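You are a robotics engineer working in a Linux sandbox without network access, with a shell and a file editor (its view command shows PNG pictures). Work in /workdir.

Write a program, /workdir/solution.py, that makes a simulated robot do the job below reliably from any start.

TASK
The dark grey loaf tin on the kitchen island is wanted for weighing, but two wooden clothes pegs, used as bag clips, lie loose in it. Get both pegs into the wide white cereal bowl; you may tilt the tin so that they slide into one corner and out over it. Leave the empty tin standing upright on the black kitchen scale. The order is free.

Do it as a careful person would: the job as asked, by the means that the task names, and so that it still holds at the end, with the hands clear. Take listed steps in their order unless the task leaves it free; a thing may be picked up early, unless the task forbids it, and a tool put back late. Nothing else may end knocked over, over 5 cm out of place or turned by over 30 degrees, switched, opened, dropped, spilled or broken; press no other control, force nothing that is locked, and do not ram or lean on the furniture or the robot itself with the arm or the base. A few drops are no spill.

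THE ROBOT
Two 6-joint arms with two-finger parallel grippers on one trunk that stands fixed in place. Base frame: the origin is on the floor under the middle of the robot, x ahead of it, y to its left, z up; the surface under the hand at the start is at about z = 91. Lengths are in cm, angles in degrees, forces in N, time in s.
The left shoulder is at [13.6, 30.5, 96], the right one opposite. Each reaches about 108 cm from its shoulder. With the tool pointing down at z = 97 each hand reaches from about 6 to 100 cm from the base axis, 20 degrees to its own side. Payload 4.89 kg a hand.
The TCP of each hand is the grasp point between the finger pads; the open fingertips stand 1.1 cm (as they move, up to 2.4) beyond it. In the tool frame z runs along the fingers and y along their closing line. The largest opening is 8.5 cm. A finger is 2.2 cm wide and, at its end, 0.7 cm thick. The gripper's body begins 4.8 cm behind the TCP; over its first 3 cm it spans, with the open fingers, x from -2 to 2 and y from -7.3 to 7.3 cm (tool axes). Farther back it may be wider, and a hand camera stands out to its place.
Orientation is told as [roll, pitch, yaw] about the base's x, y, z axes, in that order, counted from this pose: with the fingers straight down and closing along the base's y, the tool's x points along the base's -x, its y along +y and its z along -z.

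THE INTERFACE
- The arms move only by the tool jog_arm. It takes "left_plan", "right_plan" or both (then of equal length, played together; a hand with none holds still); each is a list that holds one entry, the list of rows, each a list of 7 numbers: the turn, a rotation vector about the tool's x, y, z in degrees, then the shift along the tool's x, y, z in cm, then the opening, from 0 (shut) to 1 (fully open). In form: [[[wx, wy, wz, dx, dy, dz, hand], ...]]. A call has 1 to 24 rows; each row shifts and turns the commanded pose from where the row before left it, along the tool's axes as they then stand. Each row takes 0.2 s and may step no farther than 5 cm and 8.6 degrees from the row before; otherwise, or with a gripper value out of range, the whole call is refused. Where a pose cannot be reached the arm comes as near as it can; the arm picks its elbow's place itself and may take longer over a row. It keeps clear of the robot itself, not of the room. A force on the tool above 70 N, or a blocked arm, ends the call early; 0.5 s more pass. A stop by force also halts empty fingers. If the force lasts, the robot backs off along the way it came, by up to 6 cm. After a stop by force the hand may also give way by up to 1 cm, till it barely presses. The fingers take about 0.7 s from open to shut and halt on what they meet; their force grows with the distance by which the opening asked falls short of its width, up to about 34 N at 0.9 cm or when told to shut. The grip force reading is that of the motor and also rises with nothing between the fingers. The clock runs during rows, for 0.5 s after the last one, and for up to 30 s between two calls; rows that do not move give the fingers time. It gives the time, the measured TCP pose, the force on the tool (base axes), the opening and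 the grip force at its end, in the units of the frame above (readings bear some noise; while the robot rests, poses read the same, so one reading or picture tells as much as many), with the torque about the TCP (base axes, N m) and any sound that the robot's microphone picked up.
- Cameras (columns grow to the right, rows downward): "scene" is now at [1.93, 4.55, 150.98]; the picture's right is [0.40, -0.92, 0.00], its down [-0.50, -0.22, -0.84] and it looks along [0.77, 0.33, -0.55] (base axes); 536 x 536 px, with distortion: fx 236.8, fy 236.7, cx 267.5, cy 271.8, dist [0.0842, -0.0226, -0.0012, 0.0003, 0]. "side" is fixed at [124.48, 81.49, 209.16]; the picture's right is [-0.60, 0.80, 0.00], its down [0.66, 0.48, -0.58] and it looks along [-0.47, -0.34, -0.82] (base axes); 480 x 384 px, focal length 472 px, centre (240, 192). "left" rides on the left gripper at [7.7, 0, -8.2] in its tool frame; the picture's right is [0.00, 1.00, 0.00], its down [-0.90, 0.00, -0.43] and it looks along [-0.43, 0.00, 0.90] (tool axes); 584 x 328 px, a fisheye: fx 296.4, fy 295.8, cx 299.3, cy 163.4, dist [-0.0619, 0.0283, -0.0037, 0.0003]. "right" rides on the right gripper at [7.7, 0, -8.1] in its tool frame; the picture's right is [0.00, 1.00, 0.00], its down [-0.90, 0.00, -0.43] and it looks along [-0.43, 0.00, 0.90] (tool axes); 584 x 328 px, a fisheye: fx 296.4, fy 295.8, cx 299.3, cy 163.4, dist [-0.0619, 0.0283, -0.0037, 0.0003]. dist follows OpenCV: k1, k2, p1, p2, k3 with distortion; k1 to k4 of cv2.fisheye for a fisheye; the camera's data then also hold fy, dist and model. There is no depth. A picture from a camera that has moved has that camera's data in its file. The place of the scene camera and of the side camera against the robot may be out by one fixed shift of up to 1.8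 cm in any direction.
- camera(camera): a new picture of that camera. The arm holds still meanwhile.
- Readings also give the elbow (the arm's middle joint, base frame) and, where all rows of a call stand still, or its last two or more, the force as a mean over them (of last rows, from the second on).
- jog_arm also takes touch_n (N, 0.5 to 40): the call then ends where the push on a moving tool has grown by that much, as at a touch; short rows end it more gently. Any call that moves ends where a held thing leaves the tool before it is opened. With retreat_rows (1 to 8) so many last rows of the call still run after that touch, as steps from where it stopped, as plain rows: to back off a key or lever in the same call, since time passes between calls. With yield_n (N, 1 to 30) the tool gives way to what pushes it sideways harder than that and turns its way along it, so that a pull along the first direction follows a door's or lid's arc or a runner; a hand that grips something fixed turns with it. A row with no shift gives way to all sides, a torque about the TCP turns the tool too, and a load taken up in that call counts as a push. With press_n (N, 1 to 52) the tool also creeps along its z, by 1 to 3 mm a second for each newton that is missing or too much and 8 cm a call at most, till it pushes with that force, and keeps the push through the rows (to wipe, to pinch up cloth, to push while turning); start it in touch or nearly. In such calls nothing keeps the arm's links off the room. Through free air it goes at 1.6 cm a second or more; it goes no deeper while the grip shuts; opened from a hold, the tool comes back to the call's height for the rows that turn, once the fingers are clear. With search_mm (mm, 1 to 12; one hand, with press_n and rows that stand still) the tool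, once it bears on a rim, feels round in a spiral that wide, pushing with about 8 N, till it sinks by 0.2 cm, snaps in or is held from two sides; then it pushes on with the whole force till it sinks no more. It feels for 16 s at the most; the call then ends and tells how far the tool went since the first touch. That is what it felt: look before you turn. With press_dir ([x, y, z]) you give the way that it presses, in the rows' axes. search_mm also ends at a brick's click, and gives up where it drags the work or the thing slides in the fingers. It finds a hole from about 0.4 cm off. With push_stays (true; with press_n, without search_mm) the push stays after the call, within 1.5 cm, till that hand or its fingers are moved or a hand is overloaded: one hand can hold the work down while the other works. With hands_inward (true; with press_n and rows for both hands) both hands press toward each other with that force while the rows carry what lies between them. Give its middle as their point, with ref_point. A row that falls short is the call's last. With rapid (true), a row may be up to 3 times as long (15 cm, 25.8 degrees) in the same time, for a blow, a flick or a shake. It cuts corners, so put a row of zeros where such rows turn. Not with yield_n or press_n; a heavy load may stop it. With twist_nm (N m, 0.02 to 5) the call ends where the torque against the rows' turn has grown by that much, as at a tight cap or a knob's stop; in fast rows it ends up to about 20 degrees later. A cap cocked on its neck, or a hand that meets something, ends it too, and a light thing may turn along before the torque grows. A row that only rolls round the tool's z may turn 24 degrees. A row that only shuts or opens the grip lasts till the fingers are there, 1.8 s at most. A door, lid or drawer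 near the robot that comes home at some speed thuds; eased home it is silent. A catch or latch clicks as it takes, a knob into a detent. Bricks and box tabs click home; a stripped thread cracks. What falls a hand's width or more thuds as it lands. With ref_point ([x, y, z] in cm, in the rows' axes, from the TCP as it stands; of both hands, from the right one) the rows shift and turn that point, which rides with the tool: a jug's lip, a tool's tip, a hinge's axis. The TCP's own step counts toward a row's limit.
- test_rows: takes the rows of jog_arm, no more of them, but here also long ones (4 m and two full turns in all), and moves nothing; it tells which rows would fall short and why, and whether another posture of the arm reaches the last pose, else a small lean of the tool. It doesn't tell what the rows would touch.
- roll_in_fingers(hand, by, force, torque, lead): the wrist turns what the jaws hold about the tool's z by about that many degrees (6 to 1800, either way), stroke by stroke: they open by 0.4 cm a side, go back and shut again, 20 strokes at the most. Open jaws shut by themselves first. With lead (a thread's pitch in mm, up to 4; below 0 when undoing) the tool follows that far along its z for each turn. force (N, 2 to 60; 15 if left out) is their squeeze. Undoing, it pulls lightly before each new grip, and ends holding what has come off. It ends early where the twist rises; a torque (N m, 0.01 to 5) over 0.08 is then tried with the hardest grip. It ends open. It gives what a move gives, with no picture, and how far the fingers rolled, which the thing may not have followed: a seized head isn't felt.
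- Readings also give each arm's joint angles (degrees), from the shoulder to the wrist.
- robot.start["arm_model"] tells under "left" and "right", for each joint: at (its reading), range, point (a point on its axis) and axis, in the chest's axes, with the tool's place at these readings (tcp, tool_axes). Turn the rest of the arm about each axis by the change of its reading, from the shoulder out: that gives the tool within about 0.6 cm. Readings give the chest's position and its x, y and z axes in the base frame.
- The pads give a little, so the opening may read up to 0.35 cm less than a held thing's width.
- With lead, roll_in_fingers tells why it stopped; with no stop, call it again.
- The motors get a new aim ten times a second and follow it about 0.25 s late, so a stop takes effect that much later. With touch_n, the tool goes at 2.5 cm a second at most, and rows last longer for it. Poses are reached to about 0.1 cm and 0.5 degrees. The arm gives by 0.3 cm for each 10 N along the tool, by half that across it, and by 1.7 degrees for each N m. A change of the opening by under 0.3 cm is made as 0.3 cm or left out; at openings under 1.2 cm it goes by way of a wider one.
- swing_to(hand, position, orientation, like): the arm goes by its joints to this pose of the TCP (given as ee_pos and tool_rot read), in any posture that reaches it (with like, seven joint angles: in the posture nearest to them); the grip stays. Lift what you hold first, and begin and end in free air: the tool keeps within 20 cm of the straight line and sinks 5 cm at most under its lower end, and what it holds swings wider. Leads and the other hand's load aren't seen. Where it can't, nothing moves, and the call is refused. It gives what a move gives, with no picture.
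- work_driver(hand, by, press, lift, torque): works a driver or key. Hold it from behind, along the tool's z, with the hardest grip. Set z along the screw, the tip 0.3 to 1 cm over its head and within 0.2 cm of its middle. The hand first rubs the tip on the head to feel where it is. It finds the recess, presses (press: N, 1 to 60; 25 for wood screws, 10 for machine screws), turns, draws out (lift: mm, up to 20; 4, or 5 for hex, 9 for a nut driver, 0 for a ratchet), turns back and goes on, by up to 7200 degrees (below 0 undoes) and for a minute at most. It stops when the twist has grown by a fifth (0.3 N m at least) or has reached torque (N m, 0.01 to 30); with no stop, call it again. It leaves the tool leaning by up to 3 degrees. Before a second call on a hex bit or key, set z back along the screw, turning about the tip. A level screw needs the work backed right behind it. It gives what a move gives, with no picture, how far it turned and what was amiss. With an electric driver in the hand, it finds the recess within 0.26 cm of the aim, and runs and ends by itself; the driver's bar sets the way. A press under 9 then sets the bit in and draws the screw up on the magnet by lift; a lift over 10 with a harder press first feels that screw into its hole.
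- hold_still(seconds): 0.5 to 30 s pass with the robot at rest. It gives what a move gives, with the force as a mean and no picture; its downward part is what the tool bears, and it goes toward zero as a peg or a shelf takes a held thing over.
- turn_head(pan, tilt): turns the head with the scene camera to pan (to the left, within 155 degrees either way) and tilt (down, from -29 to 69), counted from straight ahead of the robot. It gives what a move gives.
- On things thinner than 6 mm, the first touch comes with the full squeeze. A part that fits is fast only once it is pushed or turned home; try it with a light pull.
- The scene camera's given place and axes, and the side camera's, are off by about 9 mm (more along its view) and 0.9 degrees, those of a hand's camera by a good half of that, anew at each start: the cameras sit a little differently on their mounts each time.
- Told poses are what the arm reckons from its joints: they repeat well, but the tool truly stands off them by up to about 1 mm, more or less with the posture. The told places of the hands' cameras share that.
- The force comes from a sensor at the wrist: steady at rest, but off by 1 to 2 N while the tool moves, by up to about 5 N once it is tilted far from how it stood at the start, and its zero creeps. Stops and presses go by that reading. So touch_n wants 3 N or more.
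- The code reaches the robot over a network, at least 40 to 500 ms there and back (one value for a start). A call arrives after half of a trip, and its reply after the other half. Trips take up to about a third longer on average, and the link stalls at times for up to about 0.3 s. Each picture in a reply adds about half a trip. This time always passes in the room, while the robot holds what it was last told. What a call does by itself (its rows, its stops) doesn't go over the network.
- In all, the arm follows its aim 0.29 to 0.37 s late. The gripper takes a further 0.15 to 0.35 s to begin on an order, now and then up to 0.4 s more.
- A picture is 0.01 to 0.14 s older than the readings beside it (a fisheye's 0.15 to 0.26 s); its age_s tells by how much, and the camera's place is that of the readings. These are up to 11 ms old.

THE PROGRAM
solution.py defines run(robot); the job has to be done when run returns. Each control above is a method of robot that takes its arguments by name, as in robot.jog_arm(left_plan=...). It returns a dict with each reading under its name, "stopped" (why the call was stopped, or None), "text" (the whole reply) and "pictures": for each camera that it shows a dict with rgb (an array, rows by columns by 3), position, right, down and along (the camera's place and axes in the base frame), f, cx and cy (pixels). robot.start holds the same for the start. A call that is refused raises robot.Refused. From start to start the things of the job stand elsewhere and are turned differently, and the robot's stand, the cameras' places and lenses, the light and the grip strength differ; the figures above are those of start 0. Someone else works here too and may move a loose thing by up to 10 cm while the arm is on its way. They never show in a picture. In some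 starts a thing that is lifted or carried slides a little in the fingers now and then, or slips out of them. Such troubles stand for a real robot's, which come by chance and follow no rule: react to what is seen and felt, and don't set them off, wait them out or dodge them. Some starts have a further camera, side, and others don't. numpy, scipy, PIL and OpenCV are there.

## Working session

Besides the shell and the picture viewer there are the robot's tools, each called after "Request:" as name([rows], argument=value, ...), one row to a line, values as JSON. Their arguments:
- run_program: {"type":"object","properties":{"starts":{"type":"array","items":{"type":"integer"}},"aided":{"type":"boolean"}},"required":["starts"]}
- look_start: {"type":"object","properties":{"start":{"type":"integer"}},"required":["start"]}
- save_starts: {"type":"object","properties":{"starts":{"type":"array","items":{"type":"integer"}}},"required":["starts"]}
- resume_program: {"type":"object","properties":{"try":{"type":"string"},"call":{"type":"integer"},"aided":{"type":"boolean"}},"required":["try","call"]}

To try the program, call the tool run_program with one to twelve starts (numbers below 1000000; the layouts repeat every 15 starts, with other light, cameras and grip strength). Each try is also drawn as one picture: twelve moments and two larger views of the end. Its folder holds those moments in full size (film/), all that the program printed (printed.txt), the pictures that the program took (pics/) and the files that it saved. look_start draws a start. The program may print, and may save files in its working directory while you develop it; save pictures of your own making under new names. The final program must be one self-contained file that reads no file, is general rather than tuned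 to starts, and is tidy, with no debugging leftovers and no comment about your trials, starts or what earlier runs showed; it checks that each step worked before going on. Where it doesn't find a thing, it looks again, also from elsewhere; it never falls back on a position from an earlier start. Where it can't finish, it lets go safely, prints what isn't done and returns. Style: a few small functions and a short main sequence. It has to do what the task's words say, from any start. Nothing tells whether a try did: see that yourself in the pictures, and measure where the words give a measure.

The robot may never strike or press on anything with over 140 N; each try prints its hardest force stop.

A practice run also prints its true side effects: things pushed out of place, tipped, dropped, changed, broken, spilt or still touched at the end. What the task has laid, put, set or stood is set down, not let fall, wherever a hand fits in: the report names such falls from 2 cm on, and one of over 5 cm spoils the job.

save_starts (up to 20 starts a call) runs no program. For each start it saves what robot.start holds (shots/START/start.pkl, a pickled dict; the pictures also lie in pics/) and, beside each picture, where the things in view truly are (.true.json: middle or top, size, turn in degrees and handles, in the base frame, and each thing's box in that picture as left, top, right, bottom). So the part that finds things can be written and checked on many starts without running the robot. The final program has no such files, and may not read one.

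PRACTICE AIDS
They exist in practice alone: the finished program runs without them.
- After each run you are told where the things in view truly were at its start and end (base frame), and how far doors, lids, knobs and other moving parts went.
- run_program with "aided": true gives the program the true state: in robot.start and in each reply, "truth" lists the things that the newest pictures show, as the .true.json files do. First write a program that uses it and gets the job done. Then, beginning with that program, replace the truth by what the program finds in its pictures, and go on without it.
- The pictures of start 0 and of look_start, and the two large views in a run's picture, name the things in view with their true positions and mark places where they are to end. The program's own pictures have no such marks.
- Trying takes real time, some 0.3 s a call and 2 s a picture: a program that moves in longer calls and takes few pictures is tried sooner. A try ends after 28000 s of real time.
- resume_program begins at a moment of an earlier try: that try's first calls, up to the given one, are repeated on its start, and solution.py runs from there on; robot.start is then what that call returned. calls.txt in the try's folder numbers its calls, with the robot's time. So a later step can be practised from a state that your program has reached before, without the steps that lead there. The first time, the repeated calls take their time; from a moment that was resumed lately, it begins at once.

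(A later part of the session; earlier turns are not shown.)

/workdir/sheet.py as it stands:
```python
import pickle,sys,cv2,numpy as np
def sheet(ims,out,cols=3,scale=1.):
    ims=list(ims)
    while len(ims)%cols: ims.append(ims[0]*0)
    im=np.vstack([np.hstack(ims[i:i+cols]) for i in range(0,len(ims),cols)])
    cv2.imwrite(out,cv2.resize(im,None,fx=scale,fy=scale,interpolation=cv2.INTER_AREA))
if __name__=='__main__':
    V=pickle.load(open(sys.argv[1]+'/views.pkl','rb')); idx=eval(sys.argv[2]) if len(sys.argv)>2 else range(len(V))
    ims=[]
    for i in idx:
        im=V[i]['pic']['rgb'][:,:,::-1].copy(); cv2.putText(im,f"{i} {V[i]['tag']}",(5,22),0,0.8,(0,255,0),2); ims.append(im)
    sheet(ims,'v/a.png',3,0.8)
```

```bash
cd /workdir && ls runs/018_start123/pics | head -8; head -c 600 runs/018_start123/calls.txt; python3 - <<'E'
import glob,cv2
from sheet import sheet
ims=[]
for s in range(116,126):
    P=sorted(glob.glob(f'runs/018_start{s}/pics/*left.png')); print(s,len(P),end='; ')
    for k in (-10,-1):
        im=cv2.imread(P[k])[:230,130:470].copy(); cv2.putText(im,f"{s}",(5,22),0,0.8,(0,255,0),2); ims.append(im)
sheet(ims,'v/a.png',4,.8)
ims=[]
for s in (123,125):
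    P=sorted(glob.glob(f'runs/018_start{s}/pics/*left.png'))
    for k in range(6,16):
        im=cv2.imread(P[k])[:,100:500].copy(); cv2.putText(im,f"{s} {k}",(5,22),0,0.8,(0,255,0),2); ims.append(im)
sheet(ims,'v/b.png',5,.6)
E
```

```text
000_left.json
000_left.png
000_right.json
000_right.png
000_scene.json
000_scene.png
000_side.json
000_side.png
1 2.3 s jog_arm
2 4.6 s jog_arm
3 4.7 s test_rows
4 8.6 s jog_arm
5 9.7 s hold_still
6 9.8 s camera
7 10.0 s test_rows
8 13.1 s jog_arm
9 14.2 s hold_still
10 14.3 s camera
11 14.5 s test_rows
12 14.6 s test_rows
13 14.7 s test_rows
14 14.8 s test_rows
15 14.9 s test_rows
16 18.8 s jog_arm
17 19.9 s hold_still
18 20.0 s camera
19 20.2 s test_rows
20 20.3 s test_rows
21 24.0 s jog_arm
22 25.1 s hold_still
23 25.2 s camera
24 26.6 s test_rows
25 30.6 s jog_arm
26 31.7 s hold_still
27 31.8 s camera
28 34.8 s test_rows
29 36.7 s jog_arm
30 37.8 s hold_still
31 37.9 s camera
32 39.7 s test_rows
33 116 24; 117 24; 118 24; 119 24; 120 24; 121 24; 122 24; 123 27; 124 24; 125 27; 
```

View /workdir/v/a.png

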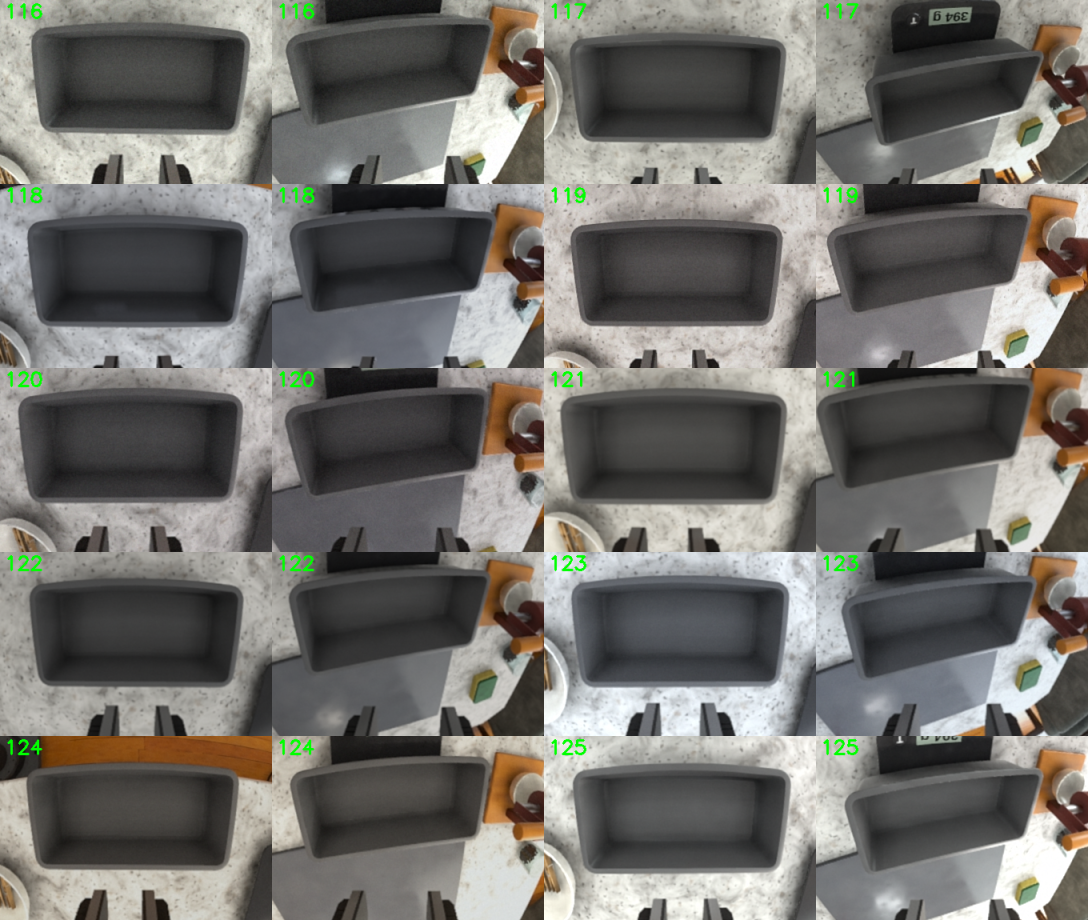

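View /workdir/v/b.png

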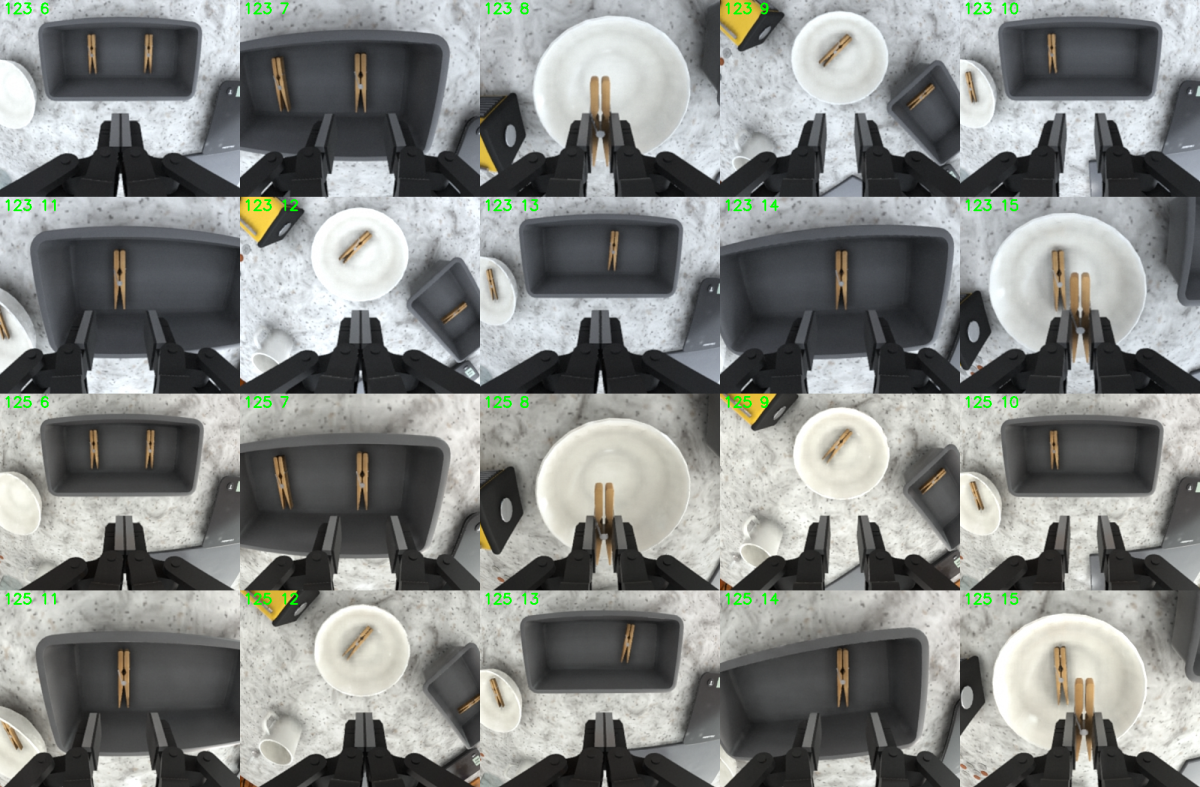

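Request:
run_program(starts=[126,127,128,129,130,2131,3132,4133,5134,6135,7136,8137])

```text
start 126: the program ran to its end; ended at 178 s after 134 calls; force stops 0; side effects: none; picture: runs/019_start126/film.png
truly, at the start (base frame, cm): clothes peg middle [71.2, 23.1, 91.9], turned 135.0 degrees; cereal bowl middle [66.5, 2.6, 94.1], turned -125.0 degrees; clothes peg middle [78.3, 30.2, 91.9], turned 135.0 degrees; loaf tin middle [74.7, 26.7, 94.5], turned -135.0 degrees; kitchen scale pan top [105.7, 35.3, 94.0], turned -135.0 degrees; radio crank middle [49.2, -14.5, 102.1], turned to -0.0 degrees (shut 0.0, open 360.0); radio switch middle [48.9, -8.6, 94.3], turned to -0.0 degrees (shut 0.0, open 30.0); radio band dial middle [45.4, -11.9, 94.0], turned to 0.0 degrees (shut 0.0, open 120.0); crank weather radio middle [51.5, -12.1, 95.8], turned -135.0 degrees; nickel coin middle [64.8, -19.7, 91.1], turned -137.0 degrees
truly, at the end (base frame, cm): clothes peg middle [67.4, 3.5, 92.3], turned 138.0 degrees; cereal bowl middle [66.5, 2.6, 94.1], turned -125.0 degrees; clothes peg middle [65.9, 2.0, 92.1], turned 140.0 degrees; loaf tin middle [105.5, 35.4, 97.5], turned -134.0 degrees; kitchen scale pan top [105.7, 35.3, 94.0], turned -135.0 degrees; kitchen scale tare button middle [95.3, 38.4, 94.1], slid to -0.0 (shut 0.0, open 0.2); kitchen scale middle [104.4, 36.6, 92.5], turned -135.0 degrees; coffee mill crank middle [118.2, 47.5, 105.9], turned to -0.0 degrees (shut 0.0, open 360.0); radio crank middle [49.2, -14.5, 102.1], turned to -0.0 degrees (shut 0.0, open 360.0); coffee mill middle [124.9, 52.8, 100.3], turned -135.0 degrees; radio band dial middle [45.4, -11.9, 94.0], turned to 0.0 degrees (shut 0.0, open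 120.0); crank weather radio middle [51.5, -12.1, 95.8], turned -135.0 degrees; grey pastry board middle [120.0, 15.3, 91.6], turned 139.0 degrees; grounds cup middle [124.0, 53.8, 94.1], turned 135.0 degrees; radio switch middle [48.9, -8.6, 94.3], turned to -0.0 degrees (shut 0.0, open 30.0)
truly, parts that move: radio crank turns from 0 (shut) to 360 (open) degrees: -0 at the start, -0 to -0 on the way, -0 at the end; radio switch turns from 0 (shut) to 30 (open) degrees: -0 at the start, -0 to -0 on the way, -0 at the end; radio band dial turns from 0 (shut) to 120 (open) degrees: 0 at the start, 0 to 0 on the way, 0 at the end; kitchen scale tare button slides from 0 (shut) to 2 (open) mm: -0 at the start, -0 to -0 on the way, -0 at the end; coffee mill crank turns from 0 (shut) to 360 (open) degrees: -0 at the start, -0 to -0 on the way, -0 at the end
Done: both pegs into the bowl.
Done: the empty tin upright onto the scale.

start 127: the program ran to its end; ended at 177 s after 141 calls; force stops 0; side effects: none; picture: runs/019_start127/film.png
truly, at the start (base frame, cm): clothes peg middle [71.8, 23.7, 91.9], turned 135.0 degrees; cereal bowl middle [81.0, 5.4, 94.1], turned -135.0 degrees; clothes peg middle [78.8, 30.8, 91.9], turned 135.0 degrees; loaf tin middle [75.3, 27.2, 94.5], turned -135.0 degrees; kitchen scale pan top [106.3, 35.8, 94.0], turned -135.0 degrees; radio crank middle [49.7, -13.9, 102.1], turned to -0.0 degrees (shut 0.0, open 360.0); radio band dial middle [46.0, -11.4, 94.0], turned to 0.0 degrees (shut 0.0, open 120.0); radio switch middle [49.4, -8.0, 94.3], turned to -0.0 degrees (shut 0.0, open 30.0); crank weather radio middle [52.1, -11.5, 95.8], turned -135.0 degrees; nickel coin middle [64.8, -19.7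, 91.1], turned -137.0 degrees; nickel coin middle [68.3, -20.2, 91.1], turned 117.0 degrees; quarter coin middle [70.2, -16.9, 91.1], turned 136.0 degrees; penny coin middle [67.4, -23.0, 91.1], turned 155.0 degrees
truly, at the end (base frame, cm): clothes peg middle [80.4, 4.7, 92.1], turned 140.0 degrees; cereal bowl middle [81.0, 5.4, 94.1], turned -135.0 degrees; clothes peg middle [81.7, 6.4, 92.3], turned 140.0 degrees; loaf tin middle [106.2, 36.0, 97.5], turned -134.0 degrees; kitchen scale pan top [106.3, 35.8, 94.0], turned -135.0 degrees; kitchen scale tare button middle [95.9, 38.9, 94.1], slid to -0.0 (shut 0.0, open 0.2); kitchen scale middle [105.0, 37.1, 92.5], turned -135.0 degrees; coffee mill crank middle [118.8, 48.1, 105.9], turned to -0.0 degrees (shut 0.0, open 360.0); radio crank middle [49.7, -13.9, 102.1], turned to -0.0 degrees (shut 0.0, open 360.0); radio band dial middle [46.0, -11.4, 94.0], turned to 0.0 degrees (shut 0.0, open 120.0); crank weather radio middle [52.1, -11.5, 95.8], turned -135.0 degrees; coffee mill middle [125.5, 53.4, 100.3], turned -135.0 degrees; radio switch middle [49.4, -8.0, 94.3], turned to -0.0 degrees (shut 0.0, open 30.0); grey pastry board middle [120.6, 15.9, 91.6], turned 139.0 degrees; grounds cup middle [124.5, 54.4, 94.1], turned 135.0 degrees; nickel coin middle [64.8, -19.7, 91.1], turned -137.0 degrees
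truly, parts that move: radio crank turns from 0 (shut) to 360 (open) degrees: -0 at the start, -0 to -0 on the way, -0 at the end; radio band dial turns from 0 (shut) to 120 (open) degrees: 0 at the start, 0 to 0 on the way, 0 at the end; radio switch turns from 0 (shut) to 30 (open) degrees: -0 at the start, -0 to -0 on the way, -0 at the end; kitchen scale tare button slides from 0 (shut) to 2 (open) mm: -0 at the start, -0 to -0 on the way, -0 at the end; coffee mill crank turns from 0 (shut) to 360 (open) degrees: -0 at the start, -0 to -0 on the way, -0 at the end; coin bank lid turns from 0 (shut) to 90 (open) degrees: -0 at the start, -0 to -0 on the way, -0 at the end
Done: both pegs into the bowl.
Done: the empty tin upright onto the scale.

start 128: the program ran to its end; ended at 224 s after 127 calls; force stops 0; side effects: none; picture: runs/019_start128/film.png
truly, at the start (base frame, cm): clothes peg middle [55.9, 34.6, 91.9], turned 135.0 degrees; cereal bowl middle [52.4, 11.2, 94.1], turned 135.0 degrees; clothes peg middle [63.0, 41.6, 91.9], turned 135.0 degrees; loaf tin middle [59.5, 38.1, 94.5], turned -135.0 degrees; kitchen scale pan top [90.4, 46.7, 94.0], turned -135.0 degrees; radio crank middle [33.9, -3.0, 102.1], turned to -0.0 degrees (shut 0.0, open 360.0); crank weather radio middle [36.3, -0.6, 95.8], turned -135.0 degrees; radio switch middle [33.6, 2.9, 94.3], turned to -0.0 degrees (shut 0.0, open 30.0); radio band dial middle [30.2, -0.5, 94.0], turned to 0.0 degrees (shut 0.0, open 120.0); mug middle [67.7, -3.3, 95.8], turned -165.0 degrees
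truly, at the end (base frame, cm): clothes peg middle [53.4, 12.2, 92.3], turned 135.0 degrees; cereal bowl middle [52.4, 11.2, 94.1], turned 135.0 degrees; clothes peg middle [51.7, 10.6, 92.3], turned 135.0 degrees; loaf tin middle [90.4, 46.9, 97.5], turned -134.0 degrees; kitchen scale pan top [90.4, 46.7, 94.0], turned -135.0 degrees; coffee mill crank middle [102.9, 58.9, 105.9], turned to -0.0 degrees (shut 0.0, open 360.0); kitchen scale tare button middle [80.0, 49.8, 94.1], slid to -0.0 (shut 0.0, open 0.2); kitchen scale middle [89.2, 48.0, 92.5], turned -135.0 degrees; coffee mill middle [109.7, 64.3, 100.3], turned -135.0 degrees; radio crank middle [33.9, -3.0, 102.1], turned to -0.0 degrees (shut 0.0, open 360.0); grey pastry board middle [104.7, 26.8, 91.6], turned 139.0 degrees; nickel coin middle [57.8, -26.8, 91.1], turned -137.0 degrees; grounds cup middle [108.7, 65.3, 94.1], turned 135.0 degrees; penny coin middle [60.3, -30.1, 91.1], turned 155.0 degrees; quarter coin middle [62.1, -32.8, 91.1], turned -171.0 degrees; nickel coin middle [61.2, -27.3, 91.1], turned 117.0 degrees
truly, parts that move: radio crank turns from 0 (shut) to 360 (open) degrees: -0 at the start, -0 to -0 on the way, -0 at the end; radio switch turns from 0 (shut) to 30 (open) degrees: -0 at the start, -0 to -0 on the way, -0 at the end; radio band dial turns from 0 (shut) to 120 (open) degrees: 0 at the start, 0 to 0 on the way, 0 at the end; coin bank lid turns from 0 (shut) to 90 (open) degrees: -0 at the start, -0 to -0 on the way, -0 at the end; kitchen scale tare button slides from 0 (shut) to 2 (open) mm: -0 at the start, -0 to -0 on the way, -0 at the end; coffee mill crank turns from 0 (shut) to 360 (open) degrees: -0 at the start, -0 to -0 on the way, -0 at the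 end
Done: both pegs into the bowl.
Done: the empty tin upright onto the scale.

start 129: the program ran to its end; ended at 208 s after 134 calls; force stops 0; side effects: none; picture: runs/019_start129/film.png
truly, at the start (base frame, cm): clothes peg middle [60.7, 36.8, 91.9], turned 135.0 degrees; cereal bowl middle [59.5, 10.0, 94.1], turned 44.0 degrees; clothes peg middle [67.8, 43.9, 91.9], turned 135.0 degrees; loaf tin middle [64.3, 40.4, 94.5], turned -135.0 degrees; kitchen scale pan top [95.2, 49.0, 94.0], turned -135.0 degrees; radio crank middle [38.7, -0.8, 102.1], turned to -0.0 degrees (shut 0.0, open 360.0); crank weather radio middle [41.1, 1.6, 95.8], turned -135.0 degrees; radio switch middle [38.4, 5.1, 94.3], turned to -0.0 degrees (shut 0.0, open 30.0); radio band dial middle [35.0, 1.8, 94.0], turned to 0.0 degrees (shut 0.0, open 120.0); mug middle [72.5, -1.1, 95.8], turned -165.0 degrees
truly, at the end (base frame, cm): clothes peg middle [59.1, 9.3, 92.1], turned 137.0 degrees; cereal bowl middle [59.6, 10.0, 94.1], turned 44.0 degrees; clothes peg middle [60.0, 10.3, 92.2], turned 137.0 degrees; loaf tin middle [95.4, 49.0, 97.5], turned -131.0 degrees; kitchen scale pan top [95.2, 49.0, 94.0], turned -135.0 degrees; coffee mill crank middle [107.7, 61.2, 105.9], turned to -0.0 degrees (shut 0.0, open 360.0); kitchen scale tare button middle [84.8, 52.1, 94.1], slid to -0.0 (shut 0.0, open 0.2); kitchen scale middle [94.0, 50.3, 92.5], turned -135.0 degrees; coffee mill middle [114.5, 66.5, 100.3], turned -135.0 degrees; grey pastry board middle [109.5, 29.1, 91.6], turned 139.0 degrees; grounds cup middle [113.5, 67.5, 94.1], turned 135.0 degrees; radio crank middle [38.7, -0.8, 102.1], turned to -0.0 degrees (shut 0.0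, open 360.0); nickel coin middle [61.3, -23.3, 91.1], turned -137.0 degrees
truly, parts that move: radio crank turns from 0 (shut) to 360 (open) degrees: -0 at the start, -0 to -0 on the way, -0 at the end; radio switch turns from 0 (shut) to 30 (open) degrees: -0 at the start, -0 to -0 on the way, -0 at the end; radio band dial turns from 0 (shut) to 120 (open) degrees: 0 at the start, 0 to 0 on the way, 0 at the end; kitchen scale tare button slides from 0 (shut) to 2 (open) mm: -0 at the start, -0 to -0 on the way, -0 at the end; coffee mill crank turns from 0 (shut) to 360 (open) degrees: -0 at the start, -0 to -0 on the way, -0 at the end
Done: both pegs into the bowl.
Done: the empty tin upright onto the scale.

start 130: the program ran to its end; ended at 220 s after 132 calls; force stops 0; side effects: none; picture: runs/019_start130/film.png
truly, at the start (base frame, cm): clothes peg middle [65.8, 31.7, 91.9], turned 135.0 degrees; cereal bowl middle [60.7, 10.7, 94.1], turned 39.0 degrees; clothes peg middle [72.9, 38.8, 91.9], turned 135.0 degrees; loaf tin middle [69.4, 35.3, 94.5], turned -135.0 degrees; kitchen scale pan top [100.3, 43.9, 94.0], turned -135.0 degrees; radio crank middle [43.8, -5.9, 102.1], turned to -0.0 degrees (shut 0.0, open 360.0); crank weather radio middle [46.2, -3.5, 95.8], turned -135.0 degrees; radio band dial middle [40.1, -3.3, 94.0], turned to 0.0 degrees (shut 0.0, open 120.0); radio switch middle [43.5, 0.0, 94.3], turned to -0.0 degrees (shut 0.0, open 30.0); nickel coin middle [61.3, -23.3, 91.1], turned -137.0 degrees
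truly, at the end (base frame, cm): clothes peg middle [61.4, 11.6, 92.1], turned 134.0 degrees; cereal bowl middle [60.7, 10.8, 94.1], turned 39.0 degrees; clothes peg middle [60.0, 9.9, 92.1], turned 135.0 degrees; loaf tin middle [100.3, 44.1, 97.5], turned -134.0 degrees; kitchen scale pan top [100.3, 43.9, 94.0], turned -135.0 degrees; kitchen scale tare button middle [89.9, 47.0, 94.1], slid to -0.0 (shut 0.0, open 0.2); coffee mill crank middle [112.8, 56.1, 105.9], turned to -0.0 degrees (shut 0.0, open 360.0); kitchen scale middle [99.1, 45.2, 92.5], turned -135.0 degrees; coffee mill middle [119.6, 61.4, 100.3], turned -135.0 degrees; radio crank middle [43.8, -5.9, 102.1], turned to -0.0 degrees (shut 0.0, open 360.0); grey pastry board middle [114.6, 24.0, 91.6], turned 139.0 degrees; grounds cup middle [118.6, 62.4, 94.1], turned 135.0 degrees
truly, parts that move: radio crank turns from 0 (shut) to 360 (open) degrees: -0 at the start, -0 to -0 on the way, -0 at the end; radio band dial turns from 0 (shut) to 120 (open) degrees: 0 at the start, 0 to 0 on the way, 0 at the end; radio switch turns from 0 (shut) to 30 (open) degrees: -0 at the start, -0 to -0 on the way, -0 at the end; kitchen scale tare button slides from 0 (shut) to 2 (open) mm: -0 at the start, -0 to -0 on the way, -0 at the end; coffee mill crank turns from 0 (shut) to 360 (open) degrees: -0 at the start, -0 to -0 on the way, -0 at the end
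Done: both pegs into the bowl.
Done: the empty tin upright onto the scale.

start 2131: the program ran to its end; ended at 186 s after 134 calls; force stops 0; side effects: none; picture: runs/019_start2131/film.png
truly, at the start (base frame, cm): clothes peg middle [70.6, 27.0, 91.9], turned 135.0 degrees; cereal bowl middle [73.4, 6.6, 94.1], turned 124.0 degrees; clothes peg middle [77.6, 34.1, 91.9], turned 135.0 degrees; loaf tin middle [74.1, 30.5, 94.5], turned -135.0 degrees; kitchen scale pan top [105.1, 39.2, 94.0], turned -135.0 degrees; radio crank middle [48.5, -10.6, 102.1], turned to -0.0 degrees (shut 0.0, open 360.0); radio band dial middle [44.8, -8.0, 94.0], turned to 0.0 degrees (shut 0.0, open 120.0); radio switch middle [48.2, -4.7, 94.3], turned to -0.0 degrees (shut 0.0, open 30.0); crank weather radio middle [50.9, -8.2, 95.8], turned -135.0 degrees
truly, at the end (base frame, cm): clothes peg middle [74.4, 7.5, 92.3], turned 134.0 degrees; cereal bowl middle [73.4, 6.6, 94.1], turned 124.0 degrees; clothes peg middle [72.7, 6.0, 92.1], turned 137.0 degrees; loaf tin middle [104.9, 39.3, 97.5], turned -134.0 degrees; kitchen scale pan top [105.1, 39.2, 94.0], turned -135.0 degrees; kitchen scale tare button middle [94.7, 42.3, 94.1], slid to -0.0 (shut 0.0, open 0.2); kitchen scale middle [103.8, 40.4, 92.5], turned -135.0 degrees; coffee mill crank middle [117.6, 51.4, 105.9], turned to -0.0 degrees (shut 0.0, open 360.0); radio crank middle [48.5, -10.6, 102.1], turned to -0.0 degrees (shut 0.0, open 360.0); coffee mill middle [124.3, 56.7, 100.3], turned -135.0 degrees; grey pastry board middle [119.4, 19.2, 91.6], turned 139.0 degrees; grounds cup middle [123.3, 57.7, 94.1], turned 135.0 degrees; crank weather radio middle [50.9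, -8.2, 95.8], turned -135.0 degrees; radio band dial middle [44.8, -8.0, 94.0], turned to 0.0 degrees (shut 0.0, open 120.0)
truly, parts that move: radio crank turns from 0 (shut) to 360 (open) degrees: -0 at the start, -0 to -0 on the way, -0 at the end; radio band dial turns from 0 (shut) to 120 (open) degrees: 0 at the start, 0 to 0 on the way, 0 at the end; radio switch turns from 0 (shut) to 30 (open) degrees: -0 at the start, -0 to -0 on the way, -0 at the end; kitchen scale tare button slides from 0 (shut) to 2 (open) mm: -0 at the start, -0 to -0 on the way, -0 at the end; coffee mill crank turns from 0 (shut) to 360 (open) degrees: -0 at the start, -0 to -0 on the way, -0 at the end
Done: both pegs into the bowl.
Done: the empty tin upright onto the scale.

start 3132: the program ran to its end; ended at 230 s after 136 calls; force stops 0; side effects: none; picture: runs/019_start3132/film.png
truly, at the start (base frame, cm): clothes peg middle [76.9, 20.6, 91.9], turned 135.0 degrees; cereal bowl middle [64.6, 7.8, 94.1], turned -140.0 degrees; clothes peg middle [84.0, 27.7, 91.9], turned 135.0 degrees; loaf tin middle [80.5, 24.2, 94.5], turned -135.0 degrees; kitchen scale pan top [111.4, 32.8, 94.0], turned -135.0 degrees; radio crank middle [54.9, -17.0, 102.1], turned to -0.0 degrees (shut 0.0, open 360.0); radio band dial middle [51.2, -14.4, 94.0], turned to 0.0 degrees (shut 0.0, open 120.0); radio switch middle [54.6, -11.1, 94.3], turned to -0.0 degrees (shut 0.0, open 30.0); crank weather radio middle [57.3, -14.6, 95.8], turned -135.0 degrees; nickel coin middle [61.3, -23.3, 91.1], turned -137.0 degrees; quarter coin middle [66.7, -20.4, 91.1], turned 136.0 degrees; nickel coin middle [64.8, -23.8, 91.1], turned 117.0 degrees
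truly, at the end (base frame, cm): clothes peg middle [64.0, 7.1, 92.1], turned 135.0 degrees; cereal bowl middle [64.6, 7.8, 94.1], turned -140.0 degrees; clothes peg middle [65.5, 8.7, 92.3], turned 133.0 degrees; loaf tin middle [111.4, 33.1, 97.5], turned -133.0 degrees; kitchen scale pan top [111.4, 32.8, 94.0], turned -135.0 degrees; kitchen scale tare button middle [101.0, 35.9, 94.1], slid to -0.0 (shut 0.0, open 0.2); kitchen scale middle [110.2, 34.1, 92.5], turned -135.0 degrees; coffee mill crank middle [123.9, 45.0, 105.9], turned to -0.0 degrees (shut 0.0, open 360.0); radio crank middle [54.9, -17.0, 102.1], turned to -0.0 degrees (shut 0.0, open 360.0); radio band dial middle [51.2, -14.4, 94.0], turned to 0.0 degrees (shut 0.0, open 120.0); crank weather radio middle [57.3, -14.6, 95.8], turned -135.0 degrees; radio switch middle [54.6, -11.1, 94.3], turned to -0.0 degrees (shut 0.0, open 30.0); coffee mill middle [130.7, 50.3, 100.3], turned -135.0 degrees; nickel coin middle [61.3, -23.3, 91.1], turned -137.0 degrees; penny coin middle [63.9, -26.5, 91.1], turned 155.0 degrees; grounds cup middle [129.7, 51.3, 94.1], turned 135.0 degrees
truly, parts that move: radio crank turns from 0 (shut) to 360 (open) degrees: -0 at the start, -0 to -0 on the way, -0 at the end; radio band dial turns from 0 (shut) to 120 (open) degrees: 0 at the start, 0 to 0 on the way, 0 at the end; radio switch turns from 0 (shut) to 30 (open) degrees: -0 at the start, -0 to -0 on the way, -0 at the end; kitchen scale tare button slides from 0 (shut) to 2 (open) mm: -0 at the start, -0 to -0 on the way, -0 at the end; coffee mill crank turns from 0 (shut) to 360 (open) degrees: -0 at the start, -0 to -0 on the way, -0 at the end
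Done: both pegs into the bowl.
Done: the empty tin upright onto the scale.

start 4133: the program ran to its end; ended at 184 s after 127 calls; force stops 0; side effects: none; picture: runs/019_start4133/film.png
truly, at the start (base frame, cm): clothes peg middle [55.9, 34.6, 91.9], turned 135.0 degrees; cereal bowl middle [52.4, 11.2, 94.1], turned 135.0 degrees; clothes peg middle [63.0, 41.6, 91.9], turned 135.0 degrees; loaf tin middle [59.5, 38.1, 94.5], turned -135.0 degrees; kitchen scale pan top [90.4, 46.7, 94.0], turned -135.0 degrees; radio crank middle [33.9, -3.0, 102.1], turned to -0.0 degrees (shut 0.0, open 360.0); crank weather radio middle [36.3, -0.6, 95.8], turned -135.0 degrees; radio switch middle [33.6, 2.9, 94.3], turned to -0.0 degrees (shut 0.0, open 30.0); radio band dial middle [30.2, -0.5, 94.0], turned to 0.0 degrees (shut 0.0, open 120.0); mug middle [67.7, -3.3, 95.8], turned -165.0 degrees
truly, at the end (base frame, cm): clothes peg middle [53.5, 12.2, 92.4], turned 136.0 degrees; cereal bowl middle [52.4, 11.2, 94.1], turned 135.0 degrees; clothes peg middle [51.8, 10.6, 92.1], turned 137.0 degrees; loaf tin middle [90.2, 46.7, 97.5], turned -135.0 degrees; kitchen scale pan top [90.4, 46.7, 94.0], turned -135.0 degrees; coffee mill crank middle [102.9, 58.9, 105.9], turned to -0.0 degrees (shut 0.0, open 360.0); kitchen scale tare button middle [80.0, 49.8, 94.1], slid to -0.0 (shut 0.0, open 0.2); kitchen scale middle [89.2, 48.0, 92.5], turned -135.0 degrees; coffee mill middle [109.7, 64.3, 100.3], turned -135.0 degrees; grey pastry board middle [104.7, 26.8, 91.6], turned 139.0 degrees; grounds cup middle [108.7, 65.3, 94.1], turned 135.0 degrees; radio crank middle [33.9, -3.0, 102.1], turned to -0.0 degrees (shut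 0.0, open 360.0); nickel coin middle [57.8, -26.8, 91.1], turned -137.0 degrees; penny coin middle [60.3, -30.1, 91.1], turned 155.0 degrees; quarter coin middle [62.1, -32.8, 91.1], turned -171.0 degrees; nickel coin middle [61.2, -27.3, 91.1], turned 117.0 degrees
truly, parts that move: radio crank turns from 0 (shut) to 360 (open) degrees: -0 at the start, -0 to -0 on the way, -0 at the end; radio switch turns from 0 (shut) to 30 (open) degrees: -0 at the start, -0 to -0 on the way, -0 at the end; radio band dial turns from 0 (shut) to 120 (open) degrees: 0 at the start, 0 to 0 on the way, 0 at the end; coin bank lid turns from 0 (shut) to 90 (open) degrees: -0 at the start, -0 to -0 on the way, -0 at the end; kitchen scale tare button slides from 0 (shut) to 2 (open) mm: -0 at the start, -0 to -0 on the way, -0 at the end; coffee mill crank turns from 0 (shut) to 360 (open) degrees: -0 at the start, -0 to -0 on the way, -0 at the end
Done: both pegs into the bowl.
Done: the empty tin upright onto the scale.

start 5134: the program ran to its end; ended at 180 s after 129 calls; force stops 0; side effects: none; picture: runs/019_start5134/film.png
truly, at the start (base frame, cm): clothes peg middle [59.5, 38.0, 91.9], turned 135.0 degrees; cereal bowl middle [56.0, 14.7, 94.1], turned 135.0 degrees; clothes peg middle [66.6, 45.1, 91.9], turned 135.0 degrees; loaf tin middle [63.1, 41.6, 94.5], turned -135.0 degrees; kitchen scale pan top [94.0, 50.2, 94.0], turned -135.0 degrees; radio crank middle [37.5, 0.4, 102.1], turned to -0.0 degrees (shut 0.0, open 360.0); crank weather radio middle [39.9, 2.8, 95.8], turned -135.0 degrees; radio switch middle [37.2, 6.3, 94.3], turned to -0.0 degrees (shut 0.0, open 30.0); radio band dial middle [33.8, 3.0, 94.0],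 turned to 0.0 degrees (shut 0.0, open 120.0); mug middle [71.3, 0.1, 95.8], turned -165.0 degrees; island right drawer middle [52.9, 5.4, 74.4], slid to 0.0 (shut 0.0, open 39.0); nickel coin middle [61.3, -23.3, 91.1], turned -137.0 degrees
truly, at the end (base frame, cm): clothes peg middle [57.0, 15.6, 92.4], turned 135.0 degrees; cereal bowl middle [56.0, 14.7, 94.1], turned 135.0 degrees; clothes peg middle [55.3, 13.9, 92.3], turned 136.0 degrees; loaf tin middle [94.2, 50.2, 97.5], turned -133.0 degrees; kitchen scale pan top [94.0, 50.2, 94.0], turned -135.0 degrees; coffee mill crank middle [106.5, 62.4, 105.9], turned to -0.0 degrees (shut 0.0, open 360.0); kitchen scale tare button middle [83.6, 53.3, 94.1], slid to -0.0 (shut 0.0, open 0.2); kitchen scale middle [92.8, 51.5, 92.5], turned -135.0 degrees; coffee mill middle [113.3, 67.7, 100.3], turned -135.0 degrees; grey pastry board middle [108.3, 30.3, 91.6], turned 139.0 degrees; nickel coin middle [61.3, -23.3, 91.1], turned -137.0 degrees; grounds cup middle [112.3, 68.7, 94.1], turned 135.0 degrees; radio crank middle [37.5, 0.4, 102.1], turned to -0.0 degrees (shut 0.0, open 360.0); penny coin middle [63.9, -26.5, 91.1], turned 155.0 degrees; quarter coin middle [65.6, -29.3, 91.1], turned -171.0 degrees; nickel coin middle [64.8, -23.8, 91.1], turned 117.0 degrees
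truly, parts that move: radio crank turns from 0 (shut) to 360 (open) degrees: -0 at the start, -0 to -0 on the way, -0 at the end; radio switch turns from 0 (shut) to 30 (open) degrees: -0 at the start, -0 to -0 on the way, -0 at the end; radio band dial turns from 0 (shut) to 120 (open) degrees: 0 at the start, 0 to 0 on the way, 0 at the end; island right drawer slides from 0 (shut) to 390 (open) mm: 0 at the start, 0 to 0 on the way, 0 at the end; coin bank lid turns from 0 (shut) to 90 (open) degrees: -0 at the start, -0 to -0 on the way, -0 at the end; kitchen scale tare button slides from 0 (shut) to 2 (open) mm: -0 at the start, -0 to -0 on the way, -0 at the end; coffee mill crank turns from 0 (shut) to 360 (open) degrees: -0 at the start, -0 to -0 on the way, -0 at the end
Done: both pegs into the bowl.
Done: the empty tin upright onto the scale.

start 6135: the program ran to its end; ended at 178 s after 134 calls; force stops 0; side effects: none; picture: runs/019_start6135/film.png
truly, at the start (base frame, cm): clothes peg middle [61.5, 36.1, 91.9], turned 135.0 degrees; cereal bowl middle [64.5, 14.0, 94.1], turned -60.0 degrees; clothes peg middle [68.6, 43.1, 91.9], turned 135.0 degrees; loaf tin middle [65.1, 39.6, 94.5], turned -135.0 degrees; kitchen scale pan top [96.0, 48.2, 94.0], turned -135.0 degrees; radio crank middle [39.5, -1.5, 102.1], turned to -0.0 degrees (shut 0.0, open 360.0); crank weather radio middle [41.9, 0.8, 95.8], turned -135.0 degrees; radio switch middle [39.2, 4.4, 94.3], turned to -0.0 degrees (shut 0.0, open 30.0); radio band dial middle [35.8, 1.0, 94.0], turned to 0.0 degrees (shut 0.0, open 120.0); nickel coin middle [57.8, -19.7, 91.1], turned -137.0 degrees; quarter coin middle [63.1, -16.9, 91.1], turned 136.0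 degrees; mug middle [73.3, -1.9, 95.8], turned -165.0 degrees; nickel coin middle [61.2, -20.2, 91.1], turned 117.0 degrees; penny coin middle [60.3, -23.0, 91.1], turned 155.0 degrees; penny coin middle [64.8, -19.0, 91.1], turned 102.0 degrees; quarter coin middle [63.6, -21.2, 91.1], turned 83.0 degrees
truly, at the end (base frame, cm): clothes peg middle [65.5, 14.9, 92.3], turned 135.0 degrees; cereal bowl middle [64.5, 14.0, 94.1], turned -59.0 degrees; clothes peg middle [63.8, 13.3, 92.1], turned 137.0 degrees; loaf tin middle [96.2, 48.5, 97.5], turned -133.0 degrees; kitchen scale pan top [96.0, 48.2, 94.0], turned -135.0 degrees; coffee mill crank middle [108.5, 60.4, 105.9], turned to -0.0 degrees (shut 0.0, open 360.0); kitchen scale tare button middle [85.6, 51.3, 94.1], slid to -0.0 (shut 0.0, open 0.2); kitchen scale middle [94.8, 49.5, 92.5], turned -135.0 degrees; coffee mill middle [115.3, 65.8, 100.3], turned -135.0 degrees; radio crank middle [39.5, -1.5, 102.1], turned to -0.0 degrees (shut 0.0, open 360.0); nickel coin middle [57.8, -19.7, 91.1], turned -137.0 degrees; penny coin middle [60.3, -23.0, 91.1], turned 155.0 degrees; quarter coin middle [62.1, -25.7, 91.1], turned -171.0 degrees; grey pastry board middle [110.3, 28.3, 91.6], turned 139.0 degrees; grounds cup middle [114.3, 66.7, 94.1], turned 135.0 degrees; nickel coin middle [61.2, -20.2, 91.1], turned 117.0 degrees
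truly, parts that move: radio crank turns from 0 (shut) to 360 (open) degrees: -0 at the start, -0 to -0 on the way, -0 at the end; radio switch turns from 0 (shut) to 30 (open) degrees: -0 at the start, -0 to -0 on the way, -0 at the end; radio band dial turns from 0 (shut) to 120 (open) degrees: 0 at the start, 0 to 0 on the way, 0 at the end; coin bank lid turns from 0 (shut) to 90 (open) degrees: -0 at the start, -0 to -0 on the way, -0 at the end; kitchen scale tare button slides from 0 (shut) to 2 (open) mm: -0 at the start, -0 to -0 on the way, -0 at the end; coffee mill crank turns from 0 (shut) to 360 (open) degrees: -0 at the start, -0 to -0 on the way, -0 at the end
Done: both pegs into the bowl.
Done: the empty tin upright onto the scale.

start 7136: the program ran to its end; ended at 177 s after 134 calls; force stops 0; side effects: none; picture: runs/019_start7136/film.png
truly, at the start (base frame, cm): clothes peg middle [70.1, 34.5, 91.9], turned 135.0 degrees; cereal bowl middle [69.4, 6.4, 94.1], turned -136.0 degrees; clothes peg middle [77.2, 41.6, 91.9], turned 135.0 degrees; loaf tin middle [73.7, 38.0, 94.5], turned -135.0 degrees; kitchen scale pan top [104.7, 46.7, 94.0], turned -135.0 degrees; radio crank middle [48.1, -3.1, 102.1], turned to -0.0 degrees (shut 0.0, open 360.0); radio band dial middle [44.4, -0.5, 94.0], turned to 0.0 degrees (shut 0.0, open 120.0); crank weather radio middle [50.5, -0.7, 95.8], turned -135.0 degrees; radio switch middle [47.8, 2.8, 94.3], turned to -0.0 degrees (shut 0.0, open 30.0)
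truly, at the end (base frame, cm): clothes peg middle [70.2, 7.1, 92.1], turned 131.0 degrees; cereal bowl middle [69.4, 6.4, 94.1], turned -136.0 degrees; clothes peg middle [68.6, 5.7, 92.1], turned 136.0 degrees; loaf tin middle [104.4, 47.0, 97.5], turned -134.0 degrees; kitchen scale pan top [104.7, 46.7, 94.0], turned -135.0 degrees; kitchen scale tare button middle [94.2, 49.8, 94.1], slid to -0.0 (shut 0.0, open 0.2); kitchen scale middle [103.4, 47.9, 92.5], turned -135.0 degrees; coffee mill crank middle [117.1, 58.9, 105.9], turned to -0.0 degrees (shut 0.0, open 360.0); coffee mill middle [123.9, 64.2, 100.3], turned -135.0 degrees; grey pastry board middle [118.9, 26.7, 91.6], turned 139.0 degrees; grounds cup middle [122.9, 65.2, 94.1], turned 135.0 degrees; radio crank middle [48.1, -3.1, 102.1], turned to -0.0 degrees (shut 0.0, open 360.0)
truly, parts that move: radio crank turns from 0 (shut) to 360 (open) degrees: -0 at the start, -0 to -0 on the way, -0 at the end; radio band dial turns from 0 (shut) to 120 (open) degrees: 0 at the start, 0 to 0 on the way, 0 at the end; radio switch turns from 0 (shut) to 30 (open) degrees: -0 at the start, -0 to -0 on the way, -0 at the end; kitchen scale tare button slides from 0 (shut) to 2 (open) mm: -0 at the start, -0 to -0 on the way, -0 at the end; coffee mill crank turns from 0 (shut) to 360 (open) degrees: -0 at the start, -0 to -0 on the way, -0 at the end
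Done: both pegs into the bowl.
Done: the empty tin upright onto the scale.

start 8137: the program ran to its end; ended at 187 s after 140 calls; force stops 0; side effects: none; picture: runs/019_start8137/film.png
truly, at the start (base frame, cm): clothes peg middle [71.8, 23.7, 91.9], turned 135.0 degrees; cereal bowl middle [81.0, 5.4, 94.1], turned -135.0 degrees; clothes peg middle [78.8, 30.8, 91.9], turned 135.0 degrees; loaf tin middle [75.3, 27.2, 94.5], turned -135.0 degrees; kitchen scale pan top [106.3, 35.8, 94.0], turned -135.0 degrees; radio crank middle [49.7, -13.9, 102.1], turned to -0.0 degrees (shut 0.0, open 360.0); radio band dial middle [46.0, -11.4, 94.0], turned to 0.0 degrees (shut 0.0, open 120.0); radio switch middle [49.4, -8.0, 94.3], turned to -0.0 degrees (shut 0.0, open 30.0); crank weather radio middle [52.1, -11.5, 95.8], turned -135.0 degrees; nickel coin middle [64.8, -19.7, 91.1], turned -137.0 degrees; nickel coin middle [68.3, -20.2, 91.1], turned 117.0 degrees
truly, at the end (base frame, cm): clothes peg middle [81.8, 6.4, 92.3], turned 138.0 degrees; cereal bowl middle [81.0, 5.4, 94.1], turned -135.0 degrees; clothes peg middle [80.3, 4.7, 92.1], turned 138.0 degrees; loaf tin middle [105.9, 35.7, 97.5], turned -135.0 degrees; kitchen scale pan top [106.3, 35.8, 94.0], turned -135.0 degrees; kitchen scale tare button middle [95.9, 38.9, 94.1], slid to -0.0 (shut 0.0, open 0.2); kitchen scale middle [105.0, 37.1, 92.5], turned -135.0 degrees; coffee mill crank middle [118.8, 48.1, 105.9], turned to -0.0 degrees (shut 0.0, open 360.0); radio crank middle [49.7, -13.9, 102.1], turned to -0.0 degrees (shut 0.0, open 360.0); radio band dial middle [46.0, -11.4, 94.0], turned to 0.0 degrees (shut 0.0, open 120.0); coffee mill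 middle [125.5, 53.4, 100.3], turned -135.0 degrees; crank weather radio middle [52.1, -11.5, 95.8], turned -135.0 degrees; grey pastry board middle [120.6, 15.9, 91.6], turned 139.0 degrees; grounds cup middle [124.5, 54.4, 94.1], turned 135.0 degrees; radio switch middle [49.4, -8.0, 94.3], turned to -0.0 degrees (shut 0.0, open 30.0)
truly, parts that move: radio crank turns from 0 (shut) to 360 (open) degrees: -0 at the start, -0 to -0 on the way, -0 at the end; radio band dial turns from 0 (shut) to 120 (open) degrees: 0 at the start, 0 to 0 on the way, 0 at the end; radio switch turns from 0 (shut) to 30 (open) degrees: -0 at the start, -0 to -0 on the way, -0 at the end; kitchen scale tare button slides from 0 (shut) to 2 (open) mm: -0 at the start, -0 to -0 on the way, -0 at the end; coffee mill crank turns from 0 (shut) to 360 (open) degrees: -0 at the start, -0 to -0 on the way, -0 at the end
Done: both pegs into the bowl.
Done: the empty tin upright onto the scale.
```

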